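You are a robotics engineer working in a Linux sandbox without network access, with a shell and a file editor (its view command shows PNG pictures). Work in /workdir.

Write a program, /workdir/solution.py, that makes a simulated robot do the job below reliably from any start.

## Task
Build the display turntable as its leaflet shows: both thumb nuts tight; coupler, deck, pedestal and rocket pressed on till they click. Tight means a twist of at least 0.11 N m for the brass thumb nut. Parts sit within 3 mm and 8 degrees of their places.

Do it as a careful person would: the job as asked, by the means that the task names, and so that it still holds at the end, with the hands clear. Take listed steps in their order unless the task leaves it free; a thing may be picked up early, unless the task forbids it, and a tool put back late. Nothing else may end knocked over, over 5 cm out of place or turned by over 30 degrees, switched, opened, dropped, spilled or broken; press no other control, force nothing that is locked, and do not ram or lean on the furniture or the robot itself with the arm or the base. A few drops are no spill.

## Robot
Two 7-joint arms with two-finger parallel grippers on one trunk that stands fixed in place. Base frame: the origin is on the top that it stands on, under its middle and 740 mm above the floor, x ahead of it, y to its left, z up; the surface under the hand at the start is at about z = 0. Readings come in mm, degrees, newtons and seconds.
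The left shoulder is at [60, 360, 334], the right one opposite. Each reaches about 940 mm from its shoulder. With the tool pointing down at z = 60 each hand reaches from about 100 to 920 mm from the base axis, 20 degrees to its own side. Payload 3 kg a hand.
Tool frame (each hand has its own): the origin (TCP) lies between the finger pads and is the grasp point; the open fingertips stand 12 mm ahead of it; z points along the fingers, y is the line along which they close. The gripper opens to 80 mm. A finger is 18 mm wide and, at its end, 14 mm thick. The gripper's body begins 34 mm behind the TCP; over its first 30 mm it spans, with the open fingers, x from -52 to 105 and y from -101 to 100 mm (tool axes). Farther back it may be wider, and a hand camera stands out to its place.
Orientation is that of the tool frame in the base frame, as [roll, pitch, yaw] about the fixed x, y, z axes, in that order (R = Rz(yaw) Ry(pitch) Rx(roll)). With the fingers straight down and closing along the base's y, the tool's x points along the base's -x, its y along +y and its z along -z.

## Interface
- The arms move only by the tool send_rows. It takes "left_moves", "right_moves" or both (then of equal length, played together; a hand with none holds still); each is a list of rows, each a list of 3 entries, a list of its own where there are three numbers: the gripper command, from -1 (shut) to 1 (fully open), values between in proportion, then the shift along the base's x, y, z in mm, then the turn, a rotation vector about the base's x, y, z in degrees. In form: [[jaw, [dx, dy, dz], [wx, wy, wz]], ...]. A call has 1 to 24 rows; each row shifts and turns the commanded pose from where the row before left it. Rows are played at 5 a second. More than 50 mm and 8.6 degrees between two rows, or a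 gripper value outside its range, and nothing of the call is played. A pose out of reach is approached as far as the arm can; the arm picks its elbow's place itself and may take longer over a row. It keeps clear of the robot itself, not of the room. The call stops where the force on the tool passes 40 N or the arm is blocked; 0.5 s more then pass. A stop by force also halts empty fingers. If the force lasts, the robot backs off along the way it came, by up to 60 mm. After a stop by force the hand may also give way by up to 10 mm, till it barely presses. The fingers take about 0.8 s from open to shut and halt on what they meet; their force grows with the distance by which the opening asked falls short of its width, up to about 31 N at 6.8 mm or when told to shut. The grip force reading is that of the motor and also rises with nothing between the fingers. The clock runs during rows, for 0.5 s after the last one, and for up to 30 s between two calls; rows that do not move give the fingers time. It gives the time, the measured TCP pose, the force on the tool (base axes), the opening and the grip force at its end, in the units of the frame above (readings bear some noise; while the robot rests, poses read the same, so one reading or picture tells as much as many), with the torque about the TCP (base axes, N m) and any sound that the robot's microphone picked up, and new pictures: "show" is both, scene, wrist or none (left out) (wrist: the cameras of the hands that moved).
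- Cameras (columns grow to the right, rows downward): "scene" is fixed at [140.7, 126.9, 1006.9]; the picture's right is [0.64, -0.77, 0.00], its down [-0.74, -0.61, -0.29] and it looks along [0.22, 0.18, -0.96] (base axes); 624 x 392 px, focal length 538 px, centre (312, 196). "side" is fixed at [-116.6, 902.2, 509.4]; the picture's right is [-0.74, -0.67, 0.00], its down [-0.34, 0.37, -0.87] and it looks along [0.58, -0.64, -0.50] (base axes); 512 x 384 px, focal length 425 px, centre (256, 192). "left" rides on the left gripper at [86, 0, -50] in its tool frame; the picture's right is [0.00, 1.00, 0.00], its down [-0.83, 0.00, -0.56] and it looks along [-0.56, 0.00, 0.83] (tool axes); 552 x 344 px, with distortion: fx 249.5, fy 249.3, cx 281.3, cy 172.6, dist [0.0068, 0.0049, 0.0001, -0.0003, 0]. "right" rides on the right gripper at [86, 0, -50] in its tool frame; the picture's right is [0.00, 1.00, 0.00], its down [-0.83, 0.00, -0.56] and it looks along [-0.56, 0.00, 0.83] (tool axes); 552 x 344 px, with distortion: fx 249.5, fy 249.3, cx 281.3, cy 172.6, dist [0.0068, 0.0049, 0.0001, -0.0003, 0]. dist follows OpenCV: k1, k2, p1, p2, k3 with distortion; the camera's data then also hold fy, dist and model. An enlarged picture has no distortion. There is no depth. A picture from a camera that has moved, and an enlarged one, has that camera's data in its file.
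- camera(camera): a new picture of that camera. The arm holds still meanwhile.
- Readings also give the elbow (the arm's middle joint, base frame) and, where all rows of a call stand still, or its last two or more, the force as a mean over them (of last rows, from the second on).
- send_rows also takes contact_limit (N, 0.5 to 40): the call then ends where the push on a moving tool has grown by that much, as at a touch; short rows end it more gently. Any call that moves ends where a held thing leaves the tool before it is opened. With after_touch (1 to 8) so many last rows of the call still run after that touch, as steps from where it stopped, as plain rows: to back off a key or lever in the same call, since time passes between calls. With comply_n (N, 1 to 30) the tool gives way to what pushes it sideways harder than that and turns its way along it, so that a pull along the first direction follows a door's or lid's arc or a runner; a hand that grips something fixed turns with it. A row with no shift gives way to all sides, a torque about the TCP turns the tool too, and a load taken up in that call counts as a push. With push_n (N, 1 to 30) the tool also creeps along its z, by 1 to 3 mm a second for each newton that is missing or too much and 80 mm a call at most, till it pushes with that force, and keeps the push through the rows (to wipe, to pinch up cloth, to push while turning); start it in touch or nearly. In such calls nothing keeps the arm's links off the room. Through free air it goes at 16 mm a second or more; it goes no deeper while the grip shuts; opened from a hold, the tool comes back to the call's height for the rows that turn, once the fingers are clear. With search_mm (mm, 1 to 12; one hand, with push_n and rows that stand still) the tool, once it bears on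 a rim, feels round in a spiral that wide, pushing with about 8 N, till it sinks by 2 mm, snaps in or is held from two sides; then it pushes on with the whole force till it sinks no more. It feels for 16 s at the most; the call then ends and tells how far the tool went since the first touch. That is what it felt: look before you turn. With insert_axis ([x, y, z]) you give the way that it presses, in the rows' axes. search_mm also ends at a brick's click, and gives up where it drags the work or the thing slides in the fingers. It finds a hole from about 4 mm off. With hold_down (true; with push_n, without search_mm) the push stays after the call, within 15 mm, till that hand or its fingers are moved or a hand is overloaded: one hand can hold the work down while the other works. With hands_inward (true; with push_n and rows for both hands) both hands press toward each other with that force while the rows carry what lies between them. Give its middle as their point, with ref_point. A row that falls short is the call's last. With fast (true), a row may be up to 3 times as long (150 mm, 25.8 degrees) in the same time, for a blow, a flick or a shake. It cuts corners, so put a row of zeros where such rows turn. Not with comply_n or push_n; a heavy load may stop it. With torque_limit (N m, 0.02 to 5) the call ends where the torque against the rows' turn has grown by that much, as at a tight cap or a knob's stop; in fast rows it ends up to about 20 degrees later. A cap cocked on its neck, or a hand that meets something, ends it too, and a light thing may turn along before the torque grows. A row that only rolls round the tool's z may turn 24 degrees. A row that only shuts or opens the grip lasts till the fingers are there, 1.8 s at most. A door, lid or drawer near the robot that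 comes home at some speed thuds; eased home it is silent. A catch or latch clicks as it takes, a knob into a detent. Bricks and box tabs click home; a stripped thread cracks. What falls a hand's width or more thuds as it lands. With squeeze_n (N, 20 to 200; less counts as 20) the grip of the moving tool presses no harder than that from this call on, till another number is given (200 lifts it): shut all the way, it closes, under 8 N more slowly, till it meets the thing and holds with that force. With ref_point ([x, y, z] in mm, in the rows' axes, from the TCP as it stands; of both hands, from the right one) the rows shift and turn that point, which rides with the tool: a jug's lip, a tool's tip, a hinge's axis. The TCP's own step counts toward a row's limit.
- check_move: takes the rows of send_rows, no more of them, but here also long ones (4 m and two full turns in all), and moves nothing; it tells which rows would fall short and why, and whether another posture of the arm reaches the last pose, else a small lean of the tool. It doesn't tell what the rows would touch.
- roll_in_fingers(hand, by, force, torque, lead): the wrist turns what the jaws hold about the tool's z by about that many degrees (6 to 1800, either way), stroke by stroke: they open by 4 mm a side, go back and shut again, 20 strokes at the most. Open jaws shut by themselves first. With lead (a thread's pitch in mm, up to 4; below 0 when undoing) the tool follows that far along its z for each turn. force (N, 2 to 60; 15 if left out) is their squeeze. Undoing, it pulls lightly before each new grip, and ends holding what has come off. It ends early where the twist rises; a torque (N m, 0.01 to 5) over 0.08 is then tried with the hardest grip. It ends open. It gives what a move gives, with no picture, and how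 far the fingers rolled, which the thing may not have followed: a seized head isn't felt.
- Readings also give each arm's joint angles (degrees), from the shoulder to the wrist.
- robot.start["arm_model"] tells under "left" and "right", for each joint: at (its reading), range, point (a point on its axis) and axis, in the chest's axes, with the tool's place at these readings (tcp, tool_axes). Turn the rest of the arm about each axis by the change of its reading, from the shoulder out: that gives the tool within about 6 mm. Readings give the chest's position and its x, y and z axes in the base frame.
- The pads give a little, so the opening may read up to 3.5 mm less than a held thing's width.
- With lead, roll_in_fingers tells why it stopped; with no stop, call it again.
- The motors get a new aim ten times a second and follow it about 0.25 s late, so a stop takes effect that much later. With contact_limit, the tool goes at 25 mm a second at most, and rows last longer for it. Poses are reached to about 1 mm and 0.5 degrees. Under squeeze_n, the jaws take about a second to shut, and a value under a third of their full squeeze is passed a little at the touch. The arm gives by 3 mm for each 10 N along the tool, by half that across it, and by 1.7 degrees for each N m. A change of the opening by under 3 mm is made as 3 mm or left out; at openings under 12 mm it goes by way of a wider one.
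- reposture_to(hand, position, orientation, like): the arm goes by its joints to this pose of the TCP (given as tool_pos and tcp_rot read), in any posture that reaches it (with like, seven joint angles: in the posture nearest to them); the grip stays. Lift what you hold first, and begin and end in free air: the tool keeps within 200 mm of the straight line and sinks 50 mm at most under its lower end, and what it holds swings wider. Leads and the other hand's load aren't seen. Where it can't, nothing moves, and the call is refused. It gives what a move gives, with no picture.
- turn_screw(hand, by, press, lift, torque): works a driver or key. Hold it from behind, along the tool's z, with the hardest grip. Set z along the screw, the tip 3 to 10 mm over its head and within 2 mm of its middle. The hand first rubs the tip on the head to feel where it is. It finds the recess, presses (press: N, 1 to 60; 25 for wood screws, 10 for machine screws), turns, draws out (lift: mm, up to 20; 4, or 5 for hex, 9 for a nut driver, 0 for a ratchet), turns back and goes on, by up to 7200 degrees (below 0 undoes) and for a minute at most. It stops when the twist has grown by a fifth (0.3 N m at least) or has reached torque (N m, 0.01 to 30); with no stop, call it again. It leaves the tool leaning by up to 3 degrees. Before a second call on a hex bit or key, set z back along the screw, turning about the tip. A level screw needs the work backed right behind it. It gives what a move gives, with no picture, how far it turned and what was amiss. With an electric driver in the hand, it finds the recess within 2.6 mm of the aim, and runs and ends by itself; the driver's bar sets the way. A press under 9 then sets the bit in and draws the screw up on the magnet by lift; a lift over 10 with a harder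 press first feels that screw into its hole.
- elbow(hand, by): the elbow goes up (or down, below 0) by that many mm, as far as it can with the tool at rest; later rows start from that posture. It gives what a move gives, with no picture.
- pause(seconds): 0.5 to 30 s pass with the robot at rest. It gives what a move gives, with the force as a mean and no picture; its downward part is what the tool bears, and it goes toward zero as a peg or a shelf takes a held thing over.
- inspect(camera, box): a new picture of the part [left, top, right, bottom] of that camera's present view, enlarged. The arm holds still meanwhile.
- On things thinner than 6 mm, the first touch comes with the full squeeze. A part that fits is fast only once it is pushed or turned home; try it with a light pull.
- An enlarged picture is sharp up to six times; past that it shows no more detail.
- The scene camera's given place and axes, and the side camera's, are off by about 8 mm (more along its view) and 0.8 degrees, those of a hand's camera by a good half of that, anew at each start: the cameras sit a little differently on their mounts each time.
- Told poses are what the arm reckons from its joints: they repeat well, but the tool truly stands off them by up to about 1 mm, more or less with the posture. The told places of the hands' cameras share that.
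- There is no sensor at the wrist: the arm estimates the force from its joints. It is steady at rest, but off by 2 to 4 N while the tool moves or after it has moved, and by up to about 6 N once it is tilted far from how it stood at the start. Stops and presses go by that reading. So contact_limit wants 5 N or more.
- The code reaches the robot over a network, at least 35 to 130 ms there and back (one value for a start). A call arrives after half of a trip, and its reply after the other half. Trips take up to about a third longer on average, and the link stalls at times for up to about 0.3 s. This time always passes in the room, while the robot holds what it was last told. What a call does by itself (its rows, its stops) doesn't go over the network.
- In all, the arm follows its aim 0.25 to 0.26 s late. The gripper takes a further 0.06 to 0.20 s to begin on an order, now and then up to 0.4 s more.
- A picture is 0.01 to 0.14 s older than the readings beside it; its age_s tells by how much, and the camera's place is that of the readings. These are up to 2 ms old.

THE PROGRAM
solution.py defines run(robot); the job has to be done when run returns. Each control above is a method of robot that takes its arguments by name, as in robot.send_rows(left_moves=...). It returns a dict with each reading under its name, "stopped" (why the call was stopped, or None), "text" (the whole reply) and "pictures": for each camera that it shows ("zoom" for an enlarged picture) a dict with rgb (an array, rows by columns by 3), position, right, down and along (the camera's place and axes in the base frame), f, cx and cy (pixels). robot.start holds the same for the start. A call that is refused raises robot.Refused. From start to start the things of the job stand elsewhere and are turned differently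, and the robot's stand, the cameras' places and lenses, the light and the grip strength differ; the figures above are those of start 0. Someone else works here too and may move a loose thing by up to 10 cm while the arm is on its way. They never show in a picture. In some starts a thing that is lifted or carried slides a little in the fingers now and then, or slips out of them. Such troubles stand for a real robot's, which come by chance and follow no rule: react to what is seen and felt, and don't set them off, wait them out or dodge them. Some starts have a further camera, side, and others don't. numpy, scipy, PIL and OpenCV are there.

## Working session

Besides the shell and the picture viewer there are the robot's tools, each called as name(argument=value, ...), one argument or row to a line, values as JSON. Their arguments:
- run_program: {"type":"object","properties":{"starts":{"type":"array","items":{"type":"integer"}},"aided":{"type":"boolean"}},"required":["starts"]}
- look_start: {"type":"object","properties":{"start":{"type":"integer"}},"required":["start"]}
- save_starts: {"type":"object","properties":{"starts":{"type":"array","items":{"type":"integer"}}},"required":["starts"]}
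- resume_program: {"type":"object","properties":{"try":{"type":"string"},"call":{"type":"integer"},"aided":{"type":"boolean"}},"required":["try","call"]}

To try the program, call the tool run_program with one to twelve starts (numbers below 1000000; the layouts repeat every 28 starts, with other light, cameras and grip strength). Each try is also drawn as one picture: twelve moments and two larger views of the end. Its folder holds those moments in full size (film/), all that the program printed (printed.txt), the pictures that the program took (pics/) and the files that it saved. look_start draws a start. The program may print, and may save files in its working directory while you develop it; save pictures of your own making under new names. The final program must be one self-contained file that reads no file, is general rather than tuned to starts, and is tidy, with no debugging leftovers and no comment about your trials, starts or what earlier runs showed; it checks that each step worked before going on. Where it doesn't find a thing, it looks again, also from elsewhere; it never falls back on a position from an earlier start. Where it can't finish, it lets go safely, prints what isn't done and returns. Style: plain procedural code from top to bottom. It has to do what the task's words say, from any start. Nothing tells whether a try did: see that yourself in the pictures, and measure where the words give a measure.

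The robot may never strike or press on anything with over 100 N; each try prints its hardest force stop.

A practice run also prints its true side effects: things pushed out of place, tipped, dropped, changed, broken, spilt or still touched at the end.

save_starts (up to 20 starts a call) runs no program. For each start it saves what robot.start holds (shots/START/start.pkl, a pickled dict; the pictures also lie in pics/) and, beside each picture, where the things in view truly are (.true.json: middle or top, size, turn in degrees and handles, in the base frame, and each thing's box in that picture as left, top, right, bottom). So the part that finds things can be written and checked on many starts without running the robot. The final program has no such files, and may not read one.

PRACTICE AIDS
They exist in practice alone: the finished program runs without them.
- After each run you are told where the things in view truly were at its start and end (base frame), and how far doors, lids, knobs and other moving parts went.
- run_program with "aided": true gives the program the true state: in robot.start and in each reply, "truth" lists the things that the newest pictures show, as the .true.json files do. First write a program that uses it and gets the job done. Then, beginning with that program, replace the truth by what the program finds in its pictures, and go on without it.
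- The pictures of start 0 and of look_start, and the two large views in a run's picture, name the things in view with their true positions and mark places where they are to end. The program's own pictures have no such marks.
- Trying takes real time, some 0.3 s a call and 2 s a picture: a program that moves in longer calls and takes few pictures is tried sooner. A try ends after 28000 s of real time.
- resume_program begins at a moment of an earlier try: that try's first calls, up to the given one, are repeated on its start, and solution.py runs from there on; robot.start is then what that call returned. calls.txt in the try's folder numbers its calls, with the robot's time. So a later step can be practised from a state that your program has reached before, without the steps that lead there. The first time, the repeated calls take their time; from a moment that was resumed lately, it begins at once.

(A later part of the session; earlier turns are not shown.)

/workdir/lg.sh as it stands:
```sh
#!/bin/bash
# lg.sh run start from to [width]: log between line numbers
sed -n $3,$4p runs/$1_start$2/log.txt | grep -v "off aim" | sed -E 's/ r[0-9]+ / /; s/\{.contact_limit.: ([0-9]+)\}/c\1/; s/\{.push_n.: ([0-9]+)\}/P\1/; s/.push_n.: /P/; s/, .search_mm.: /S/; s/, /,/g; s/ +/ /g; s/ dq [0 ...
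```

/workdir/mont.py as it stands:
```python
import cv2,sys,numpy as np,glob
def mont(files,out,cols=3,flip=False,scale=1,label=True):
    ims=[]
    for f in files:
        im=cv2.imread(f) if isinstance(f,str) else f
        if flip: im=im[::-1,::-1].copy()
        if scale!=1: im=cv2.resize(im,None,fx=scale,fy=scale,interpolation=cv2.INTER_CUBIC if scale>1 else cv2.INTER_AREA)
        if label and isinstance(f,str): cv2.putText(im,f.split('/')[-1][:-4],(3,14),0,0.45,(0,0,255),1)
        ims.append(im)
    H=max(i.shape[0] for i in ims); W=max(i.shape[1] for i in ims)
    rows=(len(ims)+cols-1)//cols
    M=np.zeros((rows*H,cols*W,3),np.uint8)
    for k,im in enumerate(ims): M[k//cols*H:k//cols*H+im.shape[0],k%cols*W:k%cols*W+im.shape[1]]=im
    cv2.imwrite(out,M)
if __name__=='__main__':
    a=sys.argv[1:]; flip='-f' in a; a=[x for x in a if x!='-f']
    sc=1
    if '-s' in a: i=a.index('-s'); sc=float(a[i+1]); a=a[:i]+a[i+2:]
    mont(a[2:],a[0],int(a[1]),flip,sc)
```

```bash
cd /workdir; ./lg.sh 047 348 1055 1150 150 | grep -v "^ #.*send[0-9]* " ; echo; ./lg.sh 047 344 1170 1330 150 | grep -v "^ #"; echo;  ./lg.sh 047 352 280 400 150 | grep -v "^ #.*repo"
```

```text
 #874 t1302.5 repo0 [399.0,386.3,384.3] [169.1,-13.7,-162.9] F[-0.9,1.1,-0] w23.5 
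 #875 t1304.4 repo0 [304.5,475.5,208.3] [D,-9.9,-180.0] F[0.2,1.4,-2.2] w23.5 
plinth [340.91 473.95 -1.43 0. -0. -111.82] [0.93,0.93,0.93,0.93] T?
leaflets [([634.1 ,473.68, -0. , 0. , 0. ,-89.94])]
new rack [388.51 691.34 6.7 ] lean 0 yaw -270 sure 0.49 T?
stock ['leaflet:1.00','plinth:1.00','rack:0.49']
mount [345.09 472.13 148.09 -143.02 27.91 84.67] [-3. 2. -2. 137. -24. 99. -197.] 16
refused [27. -54. -56. 166. -46. 72. 13.] [-3. 2. -2. 137. -24. 99. -197.] 4 reposture_to was refused: it found no way there; nothing moved
 #879 t1311.4 repo0 [309.0,529.9,266.6] [-145.2,-14.6,80.9] F[-1.4,0.0,-0] w23.5 
 #880 t1314.6 repo0 [345.8,471.8,237.6] [D,61.3,-21.7] F[0.1,2.7,-0.8] w23.5 
hold rocket [-0.51 -0.06 -0.11 -0.03 3.6 0.01] 0.75
track [340.91 473.95 -1.43 0. -0. -111.82] 0.0 T? 
 #886 t1323.2 repo0 [412.0,660.4,380.5] [D,-33.8,179.9] F[0.9,2.0,-2.4] w23.5 
 #890 t1326.9 repo0 [411.1,420.3,381.1] [D,-33.8,179.9] F[0.0,0.7,-1.4] w23.5 
 #894 t1330.3 repo0 [411.9,181.5,380.4] [D,-33.8,180.0] F[1.1,0.8,-1.0] w23.5 
 #898 t1333.3 repo0 [411.5,-58.9,380.7] [D,-34.1,179.8] F[0.3,1.0,-2.1] w23.5 
 #902 t1340.5 repo0 [451.4,361.7,371.1] [170.5,-15.2,-163.7] F[0.9,1.6,0] w23.5 
 #903 t1342.3 repo0 [304.4,475.2,207.7] [D,-10.0,-179.9] F[0.6,2.3,-0.3] w23.5 
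plinth [340.42 473.89 -1.22 0. -0. -111.79] [0.94,0.93,0.94,0.93] T?
leaflets [([634.35,459.08, 0. , 0. , 0. ,-89.98]),([634.98,-222.16, 0. , 0. , 0. , -90. ])]
stock ['leaflet:1.00','leaflet:1.00','plinth:1.00']
mount [344.7 471.98 147.79 -139.88 27.24 88.85] [0. 4. -4. 136. -24. 101. -197.] 31
refused [27. -54. -56. 166. -46. 72. 13.] [0. 4. -4. 136. -24. 101. -197.] 4 reposture_to was refused: it found no way there; nothing moved
 #907 t1348.6 repo0 [308.9,530.3,265.7] [-143.2,-14.7,80.5] F[-1.5,1.2,-1] w23.5 
 #908 t1351.8 repo0 [344.4,471.4,237.3] [D,65.0,-21.5] F[-0.5,3.1,-0.1] w23.5 
hold rocket [-0.3 -0.08 -0.16 0.09 3.2 0.18] 0.8
TROUBLE the rocket can't be brought to its seat as it is held
===== rocket False 1353.6
hold rocket [0.05 0.01 -0.06 0. 0.01 -0.01] 0.8
set down [449.49 228.14 18.93 -88.3 -121.54 -27. ] [23. 5. 5. 136. -26. 66. -28.] True
 #915 t1362.0 repo0 [449.2,228.0,175.0] [D,-34.0,107.7] F[0.9,1.2,-1.3] w23.2 
 #919 t1367.7 send13c9 [449.9,227.9,26.6] [D,-33.9,107.7] F[-0.8,0.5,0.6] w23.2 
 #920 t1370.5 send11c6 [450.2,227.8,18.2] [D,-33.8,107.7] F[-0.2,1.9,2.7] w23.2 
 #928 t1380.2 repo0 [456.5,235.7,152.0] [D,-19.9,-179.7] F[0.0,0.7,0.4] w79.8 
 #931 t1384.5 repo0 [429.9,187.1,142.3] [D,4.9,-109.6] F[0.8,2.5,-1.3] w79.8 
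 #934 t1390.6 repo0 [432.6,281.6,142.4] [D,5.1,110.0] F[1.9,-0.1,-0.6] w79.8 
study 0.71 rocket [448.29 233.17 14.95] lean 102 yaw -182 sure 0.56 T?
plan (107,True,([449.99, 228.1 , 16.79, -81.66,-113.44, -33.83]),([34., 11., -3.,130.,-28., 77.,-25.])) rocket [448.29 233.17 14.95] lean 102 yaw -182
 #938 t1403.8 repo0 [449.8,227.5,175.0] [D,-45.0,108.5] F[0.6,1.6,0.2] w34.5 
close 0.72 rocket [448.39 234.04 14.95] lean 102 yaw -182 sure 0.56 T?
 #945 t1411.1 send7c12 [450.2,228.9,56.3] [D,-45.1,108.0] F[0.6,2.3,-0.4] w34.5 
 #946 t1413.5 send9c9 [450.3,228.4,17.1] [D,-45.1,108.0] F[0.3,1.1,-0.5] w34.5 
mount [341.73 476.54 149.07 115.99 72.08 -63.55] [-24. -0. -14. 138. 22. 96. -163.] 11
 #951 t1423.2 repo0 [341.7,476.7,239.2] [D,57.1,63.9] F[0.2,0.5,0.6] w23.7 
hold rocket [-0.66 -0.18 1.17 -0.35 -2.15 -0.03] 0.72
track [339.74 472.39 -1.1 -0. -0. -111.77] 1.0 T? 
 #957 t1427.6 send4c9 [341.8,476.0,167.0] [D,55.3,63.5] F[1.9,-1.1,1.0] w23.7 
hold rocket [-0.02 -0.01 -0.05 -0.17 0.02 -0.05] 0.71
track [339.85 472.85 -0.55 -0. 0. -111.71] 0.85 T? 
sharpen [0.05 0.13 -0. ] 0.79
 #963 t1433.6 send16c7 [342.0,476.2,151.9] [D,55.6,63.5] F[2.3,-0.3,3.1] w23.7 stopped in row 16 TOUCH
gap 2.1 of 11 peck 0
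 #964 t1435.0 send4P8 [342.1,476.3,151.7] [D,55.7,63.6] F[1.9,-0.6,6.4] w23.7 
gap at 8 1.9 

new rack [389.1 375.75 6.7 ] lean 0 yaw -270 sure 0.80 T?
stock ['leaflet:1.00','plinth:1.00','rack:0.80']
mount [324.68 158.98 149.31 -153.23 4.48 91.14] [26. 8. -1. 129. 19. 102. -165.] 11
refused [40. -30. -1. 167. 8. 51. 34.] [26. 8. -1. 129. 19. 102. -165.] 4 reposture_to was refused: it found no way there; nothing moved
hold rocket [-0.06 0.01 0.03 0.01 0.12 0.05] 0.77
track [314.28 159.54 -0.21 -0. -0. -93.36] 0.0 T? 
plinth [314.43 159.55 -0.26 -0. -0. -93.34] [0.91,0.91,0.91,0.91] T?
leaflets [([635.9 ,156.01, 0. , 0. , -0. ,-89.87])]
new rack [389.24 374.93 6.7 ] lean 0 yaw 89 sure 0.71 T?
stock ['leaflet:1.00','plinth:1.00','rack:0.71']
mount [324.89 159.01 149.22 -153.13 4.39 91.3 ] [26. 8. -2. 129. 19. 102. -165.] 11
refused [33. -30. 8. 166. 13. 52. 30.] [26. 8. -2. 129. 19. 102. -165.] 4 reposture_to was refused: it found no way there; nothing moved
hold rocket [-0.07 0.04 0.04 0.05 0.03 -0.04] 0.77
track [314.43 159.55 -0.26 -0. -0. -93.34] 0.0 T? 
plinth [314.41 159.4 -0.26 -0. -0. -93.39] [0.9,0.9,0.9,0.9] T?
leaflets [([634.93,165.24, -0. , 0. , -0. ,-89.94])]
new rack [389.28 374.59 6.7 ] lean 0 yaw 90 sure 0.73 T?
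stock ['leaflet:1.00','plinth:1.00','rack:0.73']
TROUBLE the rocket can't be brought to its seat as it is held
===== rocket False 1567.3
hold rocket [-0.11 -0.12 0.09 -0.11 -0.13 0.19] 0.88
set down [281.64 -30.48 24.57 -29.01 -136.47 -10.85] [51. 17. 2. 120. 18. 81. 20.] True
study 0.69 rocket [276.45 -28.71 14.95] lean 102 yaw -133 sure 0.55 T?
plan (121,True,([281.37, -30.83, 16.79, -27.33,-132.72, -11.32]),([49., 20., 3.,117., 19., 85., 20.])) rocket [276.45 -28.71 14.95] lean 102 yaw -133 
close 0.71 rocket [275.71 -28.19 14.95] lean 102 yaw -134 sure 0.56 T?
mount [314. 156.48 150.03 -84.98 97.57 46.56] [48. 3. 10. 142. -33. 86. -201.] 25
hold rocket [-0.07 -0.1 0.38 0.27 -1.43 -0.01] 0.7
track [315.04 161.2 -0.41 -0. -0. -93.62] 0.97 T? 
hold rocket [0.01 -0.05 0.01 -0.04 -0.45 0.15] 0.67
track [314.54 160.48 -0.33 -0. -0. -94.06] 0.86 T? 
sharpen [-0.01 -0.16 -0. ] 0.79
gap 2.0 of 11 peck 0
gap at 8 1.8 
gap at 14 1.7 
gap at 22 0.5 snap
track [314.79 159.72 0.23 -0. -0. -98.62] 0.79 T? 
seen rocket [-0.03 -0.39 0.12 -0. -0. -0.05] [0.83,0.83,0.34,0.31,0.32] T?

close 0.62 nut [483.39 410.26 6.35] lean 0 yaw -0 sure 0.59 T?
 #216 t312.6 send1 [483.6,410.2,86.1] [D,0.1,135.1] F[-0.2,1.2,-1.6] w26.9 
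 #217 t314.7 send7c12 [482.9,410.2,55.7] [D,0.1,135.1] F[0.2,1.3,-1.4] w26.9 
 #218 t317.1 send9c9 [483.3,410.2,16.6] [D,0.1,135.1] F[-0.1,2.7,0.2] w26.9 
 #219 t318.4 send1 [483.0,410.2,16.1] [D,0.1,135.1] F[-0.2,2.5,0.6] w16.8 
 #220 t319.6 send3 [483.7,410.1,32.0] [D,0.1,135.1] F[0.8,1.6,-2.4] w11.1 
TROUBLE the nut has slipped out of the fingers
===== nut False 319.6
 #221 t320.7 send1 [483.7,410.1,31.9] [D,0.1,135.1] F[0.9,1.6,-2.5] w18.0 
 #222 t321.9 send3 [483.7,409.9,48.0] [D,0.1,135.1] F[0.1,0.4,-0.7] w18.0 
 #223 t323.0 send2 [483.0,410.3,85.5] [D,0.1,135.1] F[0.7,0.6,-0.2] w18.0 
 #224 t324.6 send5 [482.7,410.3,175.5] [D,-0.2,135.1] F[-0.5,0.1,-1.2] w18.0 
 #227 t330.7 send1 [483.1,-123.0,338.6] [D,-34.0,179.8] F[-1.1,0.5,-1.3] w79.8 
plinth [340.14 170. -0.37 0. 0. -90.01] [0.69,0.69,0.69,0.88] T?
leaflets [([631.29,179.3 , -0. , 0. , -0. ,-90.69])]
new deck [283.94 -60.25 9.3 ] lean 0 yaw 0 sure 0.78 T?
new rack [390.59 374.94 6.7 ] lean 0 yaw 88 sure 0.50 T?
new rocket [537.38 -131.72 15.2 ] lean 102 yaw 77 sure 0.66 T?
new nut [485.47 419.97 6.35] lean 0 yaw 0 sure 0.64 T?
new pedestal [481.27 204.28 20.5 ] lean 0 yaw -0 sure 0.61 T?
new post [433.34 389.41 20.51] lean 0 yaw -266 sure 0.60 T?
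new post [470.34 131.76 20.51] lean 0 yaw 54 sure 0.54 T?
new post [433.34 314.25 20.51] lean 0 yaw 66 sure 0.53 T?
new coupler [173.29 471.79 12.75] lean 0 yaw 20 sure 0.51 T?
new post [478.93 445.86 20.51] lean 0 yaw 7 sure 0.50 T?
stock ['coupler:0.51','deck:0.78','leaflet:1.00','nut:0.64','pedestal:0.61','plinth:1.00','post:0.50','post:0.53','post:0.54','post:0.60','rack:0.50',
study 0.63 nut [485.74 418. 8.65] lean 51 yaw -2 sure 0.54 T?
plan (104,False,([474.25, 421.7 , 21.34, 105.75,-130.27, 13.92]),([-9., -3., -3.,148., 20., 44., 51.])) nut [485.74 418. 8.65] lean 51 yaw -2 sure 0.5
 #260 t407.8 send1 [466.6,462.3,134.5] [D,5.1,109.8] F[-0.4,0.0,-0.2] w47.7 
 #262 t413.4 send3 [474.3,422.0,90.4] [D,-14.9,-101.9] F[1.2,0.0,-1.7] w47.7 
 #263 t414.7 send1 [474.3,422.1,91.0] [D,-14.9,-101.9] F[1.3,-0.2,-1.4] w79.8 
close 0.62 nut [485.86 417.27 8.65] lean 51 yaw -2 sure 0.59 T?
 #267 t419.1 send1 [474.3,422.1,91.0] [D,-14.9,-101.9] F[1.1,-0.2,-1.5] w47.7 
 #268 t421.2 send7c12 [474.8,421.0,61.4] [D,-14.9,-102.4] F[1.1,0.3,0.0] w47.7 
 #269 t423.7 send9c9 [474.9,420.8,22.1] [D,-14.9,-102.3] F[0.1,0.0,-0.1] w47.7 
 #270 t424.9 send1 [476.3,422.2,25.6] [D,-14.9,-102.3] F[2.3,0.8,9.4] w8.4 
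 #271 t427.0 send1 [476.1,422.1,25.5] [D,-14.9,-102.4] F[0.0,-0.1,-1.4] w48.4 
TROUBLE the fingers have not closed on the nut as they should
===== nut False 427.0
 #272 t428.3 send3 [474.2,421.2,37.2] [D,-14.9,-102.3] F[0.3,0.9,-1.4] w48.4 
 #273 t429.5 send3 [474.3,420.8,91.4] [D,-14.8,-102.4] F[1.6,1.2,-0.8] w48.4 
 #274 t431.2 send5 [473.9,421.9,175.2] [D,-15.2,-101.9] F[-0.1,1.4,-0.6] w48.4 
 #276 t435.5 send1 [498.1,413.8,144.8] [D,-20.0,179.9] F[0.7,0.8,-0.3] w80.0 
study 0.59 nut [476.36 415.23 8.98] lean 90 yaw -11 sure 0.56 T?
plan (182,False,([465.65,417.23, 14.46,-35.71,171.42, 1.56]),([-8., -9., -0.,157., -3., 27., 18.])) nut [476.36 415.23 8.98] lean 90 yaw -11 sure 0.56
 #285 t478.8 send1 [466.9,459.3,136.9] [D,4.9,110.0] F[1.1,1.2,-1.2] w42.0 
 #287 t483.7 send4 [465.8,417.2,84.4] [D,5.0,-156.5] F[0.2,0.6,-0.8] w42.0 
 #288 t485.0 send1 [465.5,417.2,84.1] [D,5.0,-156.5] F[0.2,0.5,-0.9] w80.0 
close 0.73 nut [475.44 414.96 8.98] lean 90 yaw -12 sure 0.71 T?
 #292 t489.6 send1 [465.5,417.2,84.1] [D,5.0,-156.5] F[0.2,0.6,-0.9] w42.0 
 #293 t491.6 send7c12 [465.5,417.3,54.3] [D,5.0,-157.0] F[0.6,0.4,-0.5] w42.0 
 #294 t494.1 send9c9 [465.3,417.1,15.1] [D,5.0,-157.0] F[0.1,1.9,0.7] w42.0 
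 #295 t495.3 send1 [465.2,417.1,15.1] [D,5.0,-157.0] F[0.0,1.8,1.0] w8.4 
 #296 t496.6 send1 [465.3,417.1,15.1] [D,5.0,-157.0] F[0.3,1.9,1.0] w41.4 
TROUBLE the fingers have not closed on the nut as they should
===== nut False 496.6
 #297 t497.8 send3 [464.8,417.3,31.1] [D,5.0,-157.0] F[0.5,2.0,-1.8] w41.4 
 #298 t499.1 send3 [465.0,417.2,85.1] [D,5.0,-157.0] F[1.5,1.3,-0.6] w41.4 
 #299 t500.8 send5 [466.3,417.2,175.5] [D,4.9,-156.5] F[0.5,1.0,-0.9] w41.4 
 #301 t504.4 send1 [488.1,411.5,144.8] [D,-20.0,179.9] F[-0.8,0.3,-1.6] w80.0 
study 0.59 nut [480.69 421.38 8.98] lean 90 yaw -71 sure 0.52 T?
plan (274,False,([482.08,417.26, 14.48,104.95,146.24, -0. ]),([-5., -5., -3.,151., -0., 34.,-79.])) nut [480.69 421.38 8.98] lean 90 yaw -71 sure 0.52
 #310 t547.9 send1 [457.0,457.4,137.4] [D,5.0,109.9] F[1.8,0.2,-0.3] w26.9 
 #312 t550.6 send4 [482.4,417.2,84.3] [D,0.0,108.9] F[0.8,0.5,0.3] w26.9 
 #313 t552.1 send1 [482.4,417.3,84.6] [D,0.0,108.9] F[0.8,0.4,0.4] w79.5 
close 0.50 nut [480.3 422.71 8.98] lean 90 yaw -71 sure 0.27 T?
 #317 t557.0 send1 [482.4,417.3,84.5] [D,0.0,108.9] F[0.7,0.5,0.5] w27.1 
 #318 t559.0 send7c12 [481.8,418.6,54.3] [D,0.0,108.9] F[-0.3,1.5,-0.9] w27.1 
 #319 t561.5 send9c9 [481.3,418.8,14.5] [D,0.0,108.9] F[1.0,0.2,-0.7] w27.1 
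 #320 t562.7 send1 [481.3,418.8,14.6] [D,0.0,108.9] F[0.9,0.1,-0.4] w16.7 
 #321 t564.0 send3 [481.6,419.0,30.8] [D,0.0,108.9] F[0.7,-0.2,-1.3] w16.7 
 #322 t565.2 send3 [481.3,418.9,84.7] [D,0.0,108.9] F[-0.5,0.6,-0.1] w16.7 
 #323 t566.9 send5 [481.8,416.8,175.6] [D,-0.1,108.9] F[0.5,0.2,-0.8] w16.7 
hold nut [-1.09 0.03 1.21 -0.01 -0.06 -0.2 ] 0.61
set down [486.96 350.67 15.7 37.42 176.07 -0. ] [-1. -5. 2. 151. 0. 34. -23.] False
 #327 t576.1 send3 [487.5,350.1,85.5] [D,-0.1,156.0] F[-0.3,0.3,-2.1] w16.7 
 #330 t583.1 send13c9 [487.3,350.8,23.4] [D,-0.1,156.0] F[-0.8,1.6,-0.5] w16.7 
```

```bash
cd /workdir; for d in runs/04[0367]_start*; do awk -v d=$d '/^===== rocket/{r=1} r&&/repo0|send/{last=$0} r&&/^hold rocket/{match(last,/\[-?1[78][0-9.]*, -?[0-9.]*,/); p=substr(last,RSTART,RLENGTH); h=1; next} r&&h&&/^track/{split($0,a,"]"); split(a[2],b," "); printf "%s%s ", p, b[1]; h=0} END{print d}' $d/log.txt; done | sed -E 's/\[-?1[78][0-9.]*, //g' | grep , | cut -c1-140; cat t33.py
```

```text
60.0,0.88 60.5,0.86 runs/040_start112
57.2,0.88 57.5,0.85 runs/040_start116
62.2,0.94 61.2,0.76 runs/040_start117
56.9,0.83 55.8,0.86 runs/040_start118
62.2,0.88 60.7,0.89 runs/040_start119
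0.0,0.92 0.3,0.94 runs/040_start123
62.1,0.89 61.3,0.81 runs/043_start124
56.9,0.89 55.9,0.82 runs/043_start125
60.0,0.91 59.4,0.86 runs/043_start128
62.2,0.88 60.9,0.9 runs/043_start129
62.1,0.91 60.8,0.85 runs/043_start130
57.0,0.85 55.8,0.87 runs/043_start131
62.0,0.84 61.6,0.75 runs/043_start133
60.1,0.95 59.3,0.85 runs/043_start135
57.2,0.71 59.9,0.53 runs/046_start332
-0.3,0.88 -0.1,0.92 runs/046_start333
57.6,0.82 55.3,0.86 54.3,0.89 runs/046_start334
57.5,0.7 56.8,0.64 runs/046_start335
60.4,0.73 59.5,0.84 runs/046_start336
62.0,0.91 60.9,0.86 runs/046_start337
59.8,0.72 59.8,0.6 runs/046_start339
57.3,0.96 55.5,0.85 runs/046_start340
61.8,0.81 61.4,0.69 runs/046_start341
57.0,0.88 55.9,0.89 runs/046_start342
57.0,0.85 56.4,0.81 runs/046_start343
62.0,0.0 61.6,0.0 61.8,0.0 57.6,0.97 56.0,0.86 runs/047_start344
59.8,0.0 59.8,0.0 45.4,0.94 44.1,0.78 runs/047_start345
57.5,0.96 55.8,0.87 runs/047_start346
-0.1,0.88 -0.2,0.91 runs/047_start347
61.9,0.0 61.3,0.0 57.5,1.0 55.3,0.85 runs/047_start348
57.5,0.96 56.0,0.76 runs/047_start349
56.9,0.55 53.3,0.89 runs/047_start350
57.5,1.0 55.5,0.6 runs/047_start351
57.4,0.76 58.9,0.82 runs/047_start352
56.9,0.79 56.0,0.89 runs/047_start354
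57.4,0.93 51.7,0.86 runs/047_start355
from t26 import *
def go(cell,q,opening,without=None,carried=np.zeros((0,3))):
    cell.now['left_opening']=opening
    try: n=len(route(q,surroundings(cell,without),carried)); m='' if n<3 else f'~{n}'
    except RuntimeError: m='!NOWAY'
    cell.now['left_joint angles']=q; return m
def load_of(th,hold): c=th.shape.corners; return moved(hold,c[::max(1,len(c)//24)])
def do(cell,th,seat):
    name=th.name; msg=name[:3]
    for k in range(5):
        g=plan_grasp(cell,th,seat)
        if not g:
            w=plan_shove(cell,lambda after: plan_grasp(after,th,seat))
            if not w:
                w=plan_nudge(cell,th)
                if not w: return msg+f':NOGRASP@{th.pose[0,3]:.0f},{th.pose[1,3]:.0f}',seat
                th.pose=frame(w.shift-5*unit(w.shift))@th.pose; msg+=f':NUDGE{w.shift[:2].round()}'+go(cell,w.joints,0); continue
            cell.plinth.pose=frame(w.shift-11*unit(w.shift))@cell.plinth.pose; msg+=':SHOVE'+go(cell,w.joints,40); continue
        st=g.grip.stance; hold=hold_at(g.pose,g.grip,th); msg+=(f"<{STANCES.index(st)}>" if st is not STANCES[0] else "")+f":{g.cost:.0f}"+(f"p{pitch(g.pose):.0f}" if abs(pitch(g.pose))>1 else '')+('f' if abs(g.joints[4])>90 else '')+go(cell,g.joints,g.grip.opening)
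        if g.direct:
            m=plan_mount(cell,surroundings(cell,th),name,seat,hold,g.grip.release)
            return msg+(f'>f{m.cost:.0f}' if abs(m.joints[4])>90 else '')+(f">p{pitch(m.pose):.0f}" if abs(pitch(m.pose))>1 else '')+go(cell,m.joints,g.grip.width,th,load_of(th,hold)),m.seat
        d=plan_set_down(cell,th,hold,g.grip.release,seat)
        if not d: return msg+':NOSPOT',seat
        msg+=f"(S p{pitch(d.pose):.0f} l{lean_of(d.pose@hold):.0f})"+go(cell,d.joints,g.grip.width,th,load_of(th,hold)); th.pose=d.result.pose
    return msg+':LOOP',seat
def cell_of(s):
    cell=mkcell(s); cell.now['left_opening']=80; cell.now['left_joint angles']=np.array([50,-10,0,120,0,80,50.]); cell.first_place=cell.plinth.pose; return cell
def mount(cell,th,seat):
    P=cell.plinth; cell.things=[t for t in cell.things if t is not th]; P.shape=joined([(P.shape,np.eye(4)),(th.shape,seat)])
if __name__=='__main__':
  for s in map(int,sys.argv[1:]):
    cell=cell_of(s); P=cell.plinth; out=[]; t0=time.time()
    for name,seat in [(q.name,q.seat) for q in leaflet_steps() if not q.turns]:
        c=[t for t in cell.things if t.name==name]
        if not c: out.append(name[:3]+':absent'); continue
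        msg,seat=do(cell,c[0],seat)
        if not seat_in_reach(cell,SimpleNamespace(name=name,seat=seat,turns=False)): msg+='!UNREACH'
        if name=='nut':
            seat=raised(seat,NUT_TIGHT-NUT_LOOSE); cell.things=[t for t in cell.things if t is not c[0]]; w=plan_strokes(cell,P.pose@seat); msg+=f"[{w.sweep} c{w.cost:.0f}{'f'*int(abs(w.joints[4])>90)}{go(cell,w.joints,24)}]" if w else '[NOSWEEP]'
        mount(cell,c[0],seat); out.append(msg)
    out.append("end"+go(cell,np.array([12.,-7,9,117,12,101,19]),80))
    print(s,f"{time.time()-t0:.0f}s",*out,flush=True)
```

```bash
cd /workdir; cat src/h_motion.py; sed -n '/^def way_down/,/^def cheapest/p' src/f_arm.py; ./lg.sh 047 344 1135 1165 150
```

```text
# ---------------------------------------------------------------- moving

STILL = (0, 0, 0)
PARKING_PLACE = (400, -500, 425)


def call(cell, control, **arguments):
    """Use one of the robot's controls, keep what it reads and hears, and notice a part that has got away."""
    try:
        reply = getattr(cell.robot, control)(**arguments)
    except cell.robot.Refused as refusal:
        raise RuntimeError(f"{control} was refused: {refusal}") from refusal
    cell.now.update(reply)
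    cell.heard += reply["text"].partition("heard:")[2].partition("\n")[0]
    cell.at_rest = control in ("pause", "inspect")
    log_call(cell, control, arguments, reply)  #dbg
    if cell.held and ("left the tool" in reply["text"] or cell.now["left_opening"] < cell.held.grip.width - 4.5):
        name, cell.held, cell.stale, cell.aim = cell.held.name, None, True, tool_now(cell)
        raise RuntimeError(f"the {name} has slipped out of the fingers")
    return reply


def tool_now(cell, hand="left"):
    turn = Rotation.from_euler("xyz", cell.now[hand + "_tcp_rot"], degrees=True)
    return frame(cell.now[hand + "_tool_pos"], turn.as_rotvec(degrees=True))


def row(opening, shift=STILL, turn=STILL):
    return [float(np.clip(opening / 40 - 1, -1, 1)), [float(v) for v in shift], [float(v) for v in turn]]


def play(cell, rows, **options):
    """Play these rows with the left hand; tells whether it was not stopped."""
    return not any(call(cell, "send_rows", left_moves=rows[k:k + 24], **options)["stopped"] for k in range(0, len(rows), 24))


def set_jaws(cell, opening):
    cell.opening = opening
    if abs(opening - cell.now["left_opening"]) > 1:
        play(cell, [row(opening)])


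def move(cell, pose, step=30, touch=None):
    """Go straight to the pose; with `touch`, stop at a push of so many newtons. Tells whether the hand got there."""
    shift, turn = pose[:3, 3] - cell.aim[:3, 3], turn_of(pose @ inv(cell.aim))
    if norm(shift) < 0.01 and norm(turn) < 0.01:
        return True
    count = int(max(norm(shift) / step, norm(turn) / 7)) + 1
    played = play(cell, [row(cell.opening, shift / count, turn / count)] * count, **({"contact_limit": touch} if touch else {}))
    distance, angle = apart(tool_now(cell), pose)
    arrived = played and distance < 3 and angle < 2.5
    cell.aim = pose if arrived else tool_now(cell)
    log("   off aim", vec(tool_now(cell) @ inv(frame(pose[:3, 3]) @ frame(turn=turn_of(pose))))[3:], tool_now(cell)[:3, 3] - pose[:3, 3], arrived)  #dbg
    return arrived


def push(cell, force, **options):
    """Bear straight down with this force."""
    play(cell, [row(cell.opening)] * 4, push_n=force, insert_axis=[0, 0, -1], **options)
    cell.aim = tool_now(cell)


def load_points(cell):
    """A few points of what the hand holds, in the tool frame."""
    if not cell.held:
        return np.zeros((0, 3))
    corners = cell.held.shape.corners
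    return moved(cell.held.hold, corners[::max(1, len(corners) // 24)])


def swing(cell, joints, halvings=4):
    """One move by the joints. With a load the robot refuses moves that tilt it on the way, so these are cut in halves."""
    pose = links(joints[None])[3][0]
    orientation = Rotation.from_matrix(pose[:3, :3]).as_euler("xyz", degrees=True)
    try:
        call(cell, "reposture_to", hand="left", position=pose[:3, 3].tolist(), orientation=orientation.tolist(), like=joints.tolist())
    except RuntimeError as trouble:
        cell.aim = cell.entry = cell.hover = tool_now(cell)
        if not isinstance(trouble.__cause__, cell.robot.Refused):
            raise
        log("refused", joints_now(cell).round(), joints.round(), halvings, trouble)  #dbg
        if not (halvings and cell.held):
            cell.refused.append(joints)
            raise
        swing(cell, (joints_now(cell) + joints) / 2, halvings - 1)
        return swing(cell, joints, halvings - 1)
    distance, angle = apart(tool_now(cell), pose)
    cell.aim = cell.entry = cell.hover = pose if distance < 3 else tool_now(cell)
    if distance > 20 or angle > 10:
        cell.refused.append(joints)
        raise RuntimeError("the arm has stopped short")


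def travel(cell, goal):
    """Take the arm through free air to this posture."""
    for joints in route(goal, surroundings(cell), load_points(cell)):
        swing(cell, joints)


def hover_over(cell, way):
    cell.goal = way.pose
    travel(cell, way.joints)
    cell.hover = way.hover
    if not move(cell, way.hover):
        raise RuntimeError("the hand can't get over its goal")


def lift(cell):
    """Go straight up, slowly at first, to the height at which the hand hovered."""
    for height, step in ((min(cell.aim[2, 3] + 16, cell.hover[2, 3]), 6), (cell.hover[2, 3], 20)):
        if height > cell.aim[2, 3] + 2:
            move(cell, raised(cell.aim, height - cell.aim[2, 3]), step)


def leave(cell):
    """Go up and out the way the hand came."""
    lift(cell)
    move(cell, cell.entry, step=20)


def park_right_hand(cell):
    """Take the right hand, which is not needed, up and out of the way."""
    shift = PARKING_PLACE - tool_now(cell, "right")[:3, 3] - 90 * UP
    count = int(norm(shift) / 40) + 1
    call(cell, "send_rows", right_moves=[row(WIDE_OPEN, 30 * UP)] * 3)
    call(cell, "send_rows", right_moves=[row(WIDE_OPEN, shift / count)] * count)
def way_down(pose, around, turns=(), least=LOW_HOVER):
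    """The best way to come down on this tool pose and to turn there: the posture to start from, the place to hover, the cost.

    Near the arm's own base there is no room overhead, so the hand comes in from farther out, and if need be only `least` above.
    """
    joints = postures(pose)
    room = np.where(abs(joints[:, 2]) < 120, arm_room(joints, around), -np.inf) if len(joints) else np.zeros(0)
    joints, room, options = joints[room > 0], room[room > 0], []
    if not len(joints):
        return None
    for _, _, room in walk(joints, room, [pose @ spin(turn) for turn in turns], around):
        pass
    usual, most = max(LOW_HOVER, LOW_TRAVEL - pose[2, 3]), max(HOVER + 20, TRAVEL - pose[2, 3])
    outward = 35 * unit((pose[:3, 3] - SHOULDER) * (1 - UP)) + 20 * UP
    for detour, height, step in ((0, usual, (most - usual) / 3 * UP), (12, usual, outward), (40, least, outward)):
        if room.max() <= 0 or any(option.cost < 50 for option in options):
            break
        *_, (low, *there) = walk(joints, room, [raised(pose, share * height) for share in (0.5, 1)], around)
        for entry, start, left in walk(*there, [frame(k * step) @ low for k in range(4)], around):
            if left.max() <= 0 or detour and hand_room(around.points, entry, around.opening) < 6:
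                break
            cost = posture_cost(start, np.minimum(left, arm_room(start, around, travelling=True)), around)
            cost += detour + 0.15 * max(0, pose[2, 3] + most - entry[2, 3]) + 2 * max(0, LOW_TRAVEL - entry[2, 3])
            hover = raised(pose, min(HOVER, (low if detour else entry)[2, 3] - pose[2, 3]))
            options.append(SimpleNamespace(cost=cost.min(), joints=start[cost.argmin()], pose=pose, hover=hover))
    return cheapest(options)


def between(start, goal):
    return np.linspace(start, goal, int(abs(goal - start).max() / 3) + 2)


def near_room(joints, around, carried):
    """For rows of joint angles: exactly how far the hand and its load stay from the things around, up to 12 mm."""
    tools = links(joints)[3]
    load = [around.fine_tree.query(moved(tool, carried), distance_upper_bound=12)[0].min(initial=12) for tool in tools]
    return np.minimum(load, [hand_room(around.points, tool, around.opening) for tool in tools])


def route(goal, around, carried):
    """Postures to go through, joint by joint, so that the arm and its load stay clear and the hand stays high.

    Where an end of the way is cramped, that much less room will do near it.
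    """
    def clear(joints):
        at = links(joints)[3][:, :3, 3]
        from_ends = norm(at[:, None] - ends, axis=2)
        room = arm_room(joints, around, True, carried)
        if at[:, 2].min() < ends[:, 2].min(initial=TRAVEL) - 25 or (room + (lack - 0.1 * from_ends).max(1, initial=0)).min() < -2:
            return False
        needed = (room_at_ends - 1 + 0.1 * from_ends).min(1, initial=11)
        return room.min() > 0 or (near_room(joints[room <= 0], around, carried) > needed[room <= 0]).all()

    start, chance = around.joints, np.random.default_rng(len(around.refused))
    both, around = np.array([start, goal]), changed(around, fine_tree=cKDTree(around.points))
    ends, lack, room_at_ends = links(both)[3][:, :3, 3], -arm_room(both, around, True, carried), near_room(both, around, carried)
    detours = [[]] + [[start + (goal - start) * chance.uniform(0.1, 0.9) + chance.normal(0, spread, 7) * (1, 1, 0.5, 1, 1, 1, 1)]
                      for spread in np.linspace(5, 45, 600)]
    for detour in detours:
        stops = [start, *(np.clip(joints, LIMITS[:, 0] + 8, LIMITS[:, 1] - 8) for joints in detour), goal]
        if clear(np.array(stops)) and all(clear(between(a, b)) for a, b in zip(stops, stops[1:])):
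            return [joints for a, b in zip(stops, stops[1:]) for joints in legs(a, b)]
    raise RuntimeError("there is no clear way for the arm")


def legs(start, goal):
    """Cut a joint move into pieces over which the tool goes nearly straight."""
    path = links(between(start, goal))[3][:, :3, 3]
    off_line = norm(cross(path - path[0], unit(path[-1] - path[0])), axis=1).max()
    if max(off_line, norm(path - path[0], axis=1).max() - norm(path[-1] - path[0])) < 130 and path[:, 2].min() > path[[0, -1], 2].min() - 30:
        return [goal]
    return legs(start, (start + goal) / 2) + legs((start + goal) / 2, goal)
 #930 t1441.4 send3 [474.6,66.4,94.0] [D,-40.0,-24.1] F[-1.2,1.1,-2.2] w33.9 
 #931 t1443.0 send1 [474.4,66.5,94.0] [D,-40.0,-24.2] F[-1.1,0.9,-2.4] w80.1 
close 0.83 rocket [481.48 65.07 15.2 ] lean 102 yaw -204 sure 0.59 T?
 #935 t1445.9 send1 [474.4,66.5,94.0] [D,-40.0,-24.2] F[-1.1,0.9,-2.5] w33.9 
 #936 t1447.9 send7c12 [475.5,67.2,63.3] [D,-39.9,-23.6] F[-0.5,0.6,-1.8] w33.9 
 #937 t1450.1 send8c9 [475.7,67.2,24.2] [D,-39.9,-23.7] F[-0.5,0.7,-0.5] w33.9 
 #938 t1451.0 send1 [475.7,67.1,24.2] [D,-40.0,-23.7] F[-0.3,0.6,-0.3] w23.4 
 #939 t1452.2 send3 [475.6,67.5,39.4] [D,-39.9,-23.7] F[0.5,0.8,-2.8] w23.4 
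 #940 t1453.4 send3 [475.4,67.8,93.7] [D,-39.9,-23.6] F[-1.2,-0.1,-3.2] w23.4 
 #941 t1455.0 send5 [474.6,66.5,175.0] [D,-39.9,-24.1] F[-1.7,-0.1,-4.8] w23.4 
mount [324.53 158.97 149.78 -152.74 4.54 91.77] [26. 8. -1. 129. 19. 103. -165.] 12
 #942 t1457.2 repo0 [562.8,147.1,259.8] [-165.9,-46.5,-3.0] F[-0.7,-0.8,-3] w23.4 
 #943 t1459.2 repo0 [493.1,249.6,212.8] [-144.9,-5.0,11.7] F[1.5,-0.9,-2] w23.4 
 #944 t1461.2 repo0 [324.7,158.5,239.6] [D,62.0,-3.1] F[4.4,-0.8,-2.5] w23.4 
 #945 t1462.0 send1 [324.6,158.5,219.8] [D,62.0,-3.0] F[1.8,1.4,-1.5] w23.4 
hold rocket [-0.62 0.05 0.04 0.06 -0.51 -0.03] 0.75
track [314.45 159.57 -0.26 0. 0. -93.41] 0.0 T? 
 #949 t1464.3 send2 [323.8,159.0,239.9] [D,61.9,-3.0] F[2.9,0.9,-3.0] w23.4 
 #950 t1470.2 repo0 [480.1,-121.5,340.7] [D,-34.1,180.0] F[0.9,0.6,-2.5] w23.4 
 #954 t1473.5 repo0 [479.8,88.9,340.7] [D,-33.8,-179.9] F[2.2,-0.4,-0.8] w23.4 
 #958 t1477.7 repo0 [480.1,298.5,340.1] [D,-33.8,-180.0] F[1.2,0.5,-1.6] w23.4 
 #962 t1481.3 repo0 [480.3,508.3,341.1] [D,-33.8,-179.9] F[0.3,1.6,-1.4] w23.4 
 #966 t1485.3 repo0 [480.0,718.5,340.3] [D,-34.2,-179.9] F[2.9,-2.6,-1.7] w23.4 
```

```bash
cd /workdir; python mont.py v/m.png 3 runs/047_start344/dbg_0948_track.jpg runs/047_start344/dbg_1071_track.jpg runs/047_start344/dbg_1076_track.jpg runs/047_start344/dbg_1077_sharpen.jpg runs/047_start344/dbg_1075_hold.jpg $(ls runs/047_start344/dbg_*_track.jpg | tail -1)
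```

```text
(no output)
```

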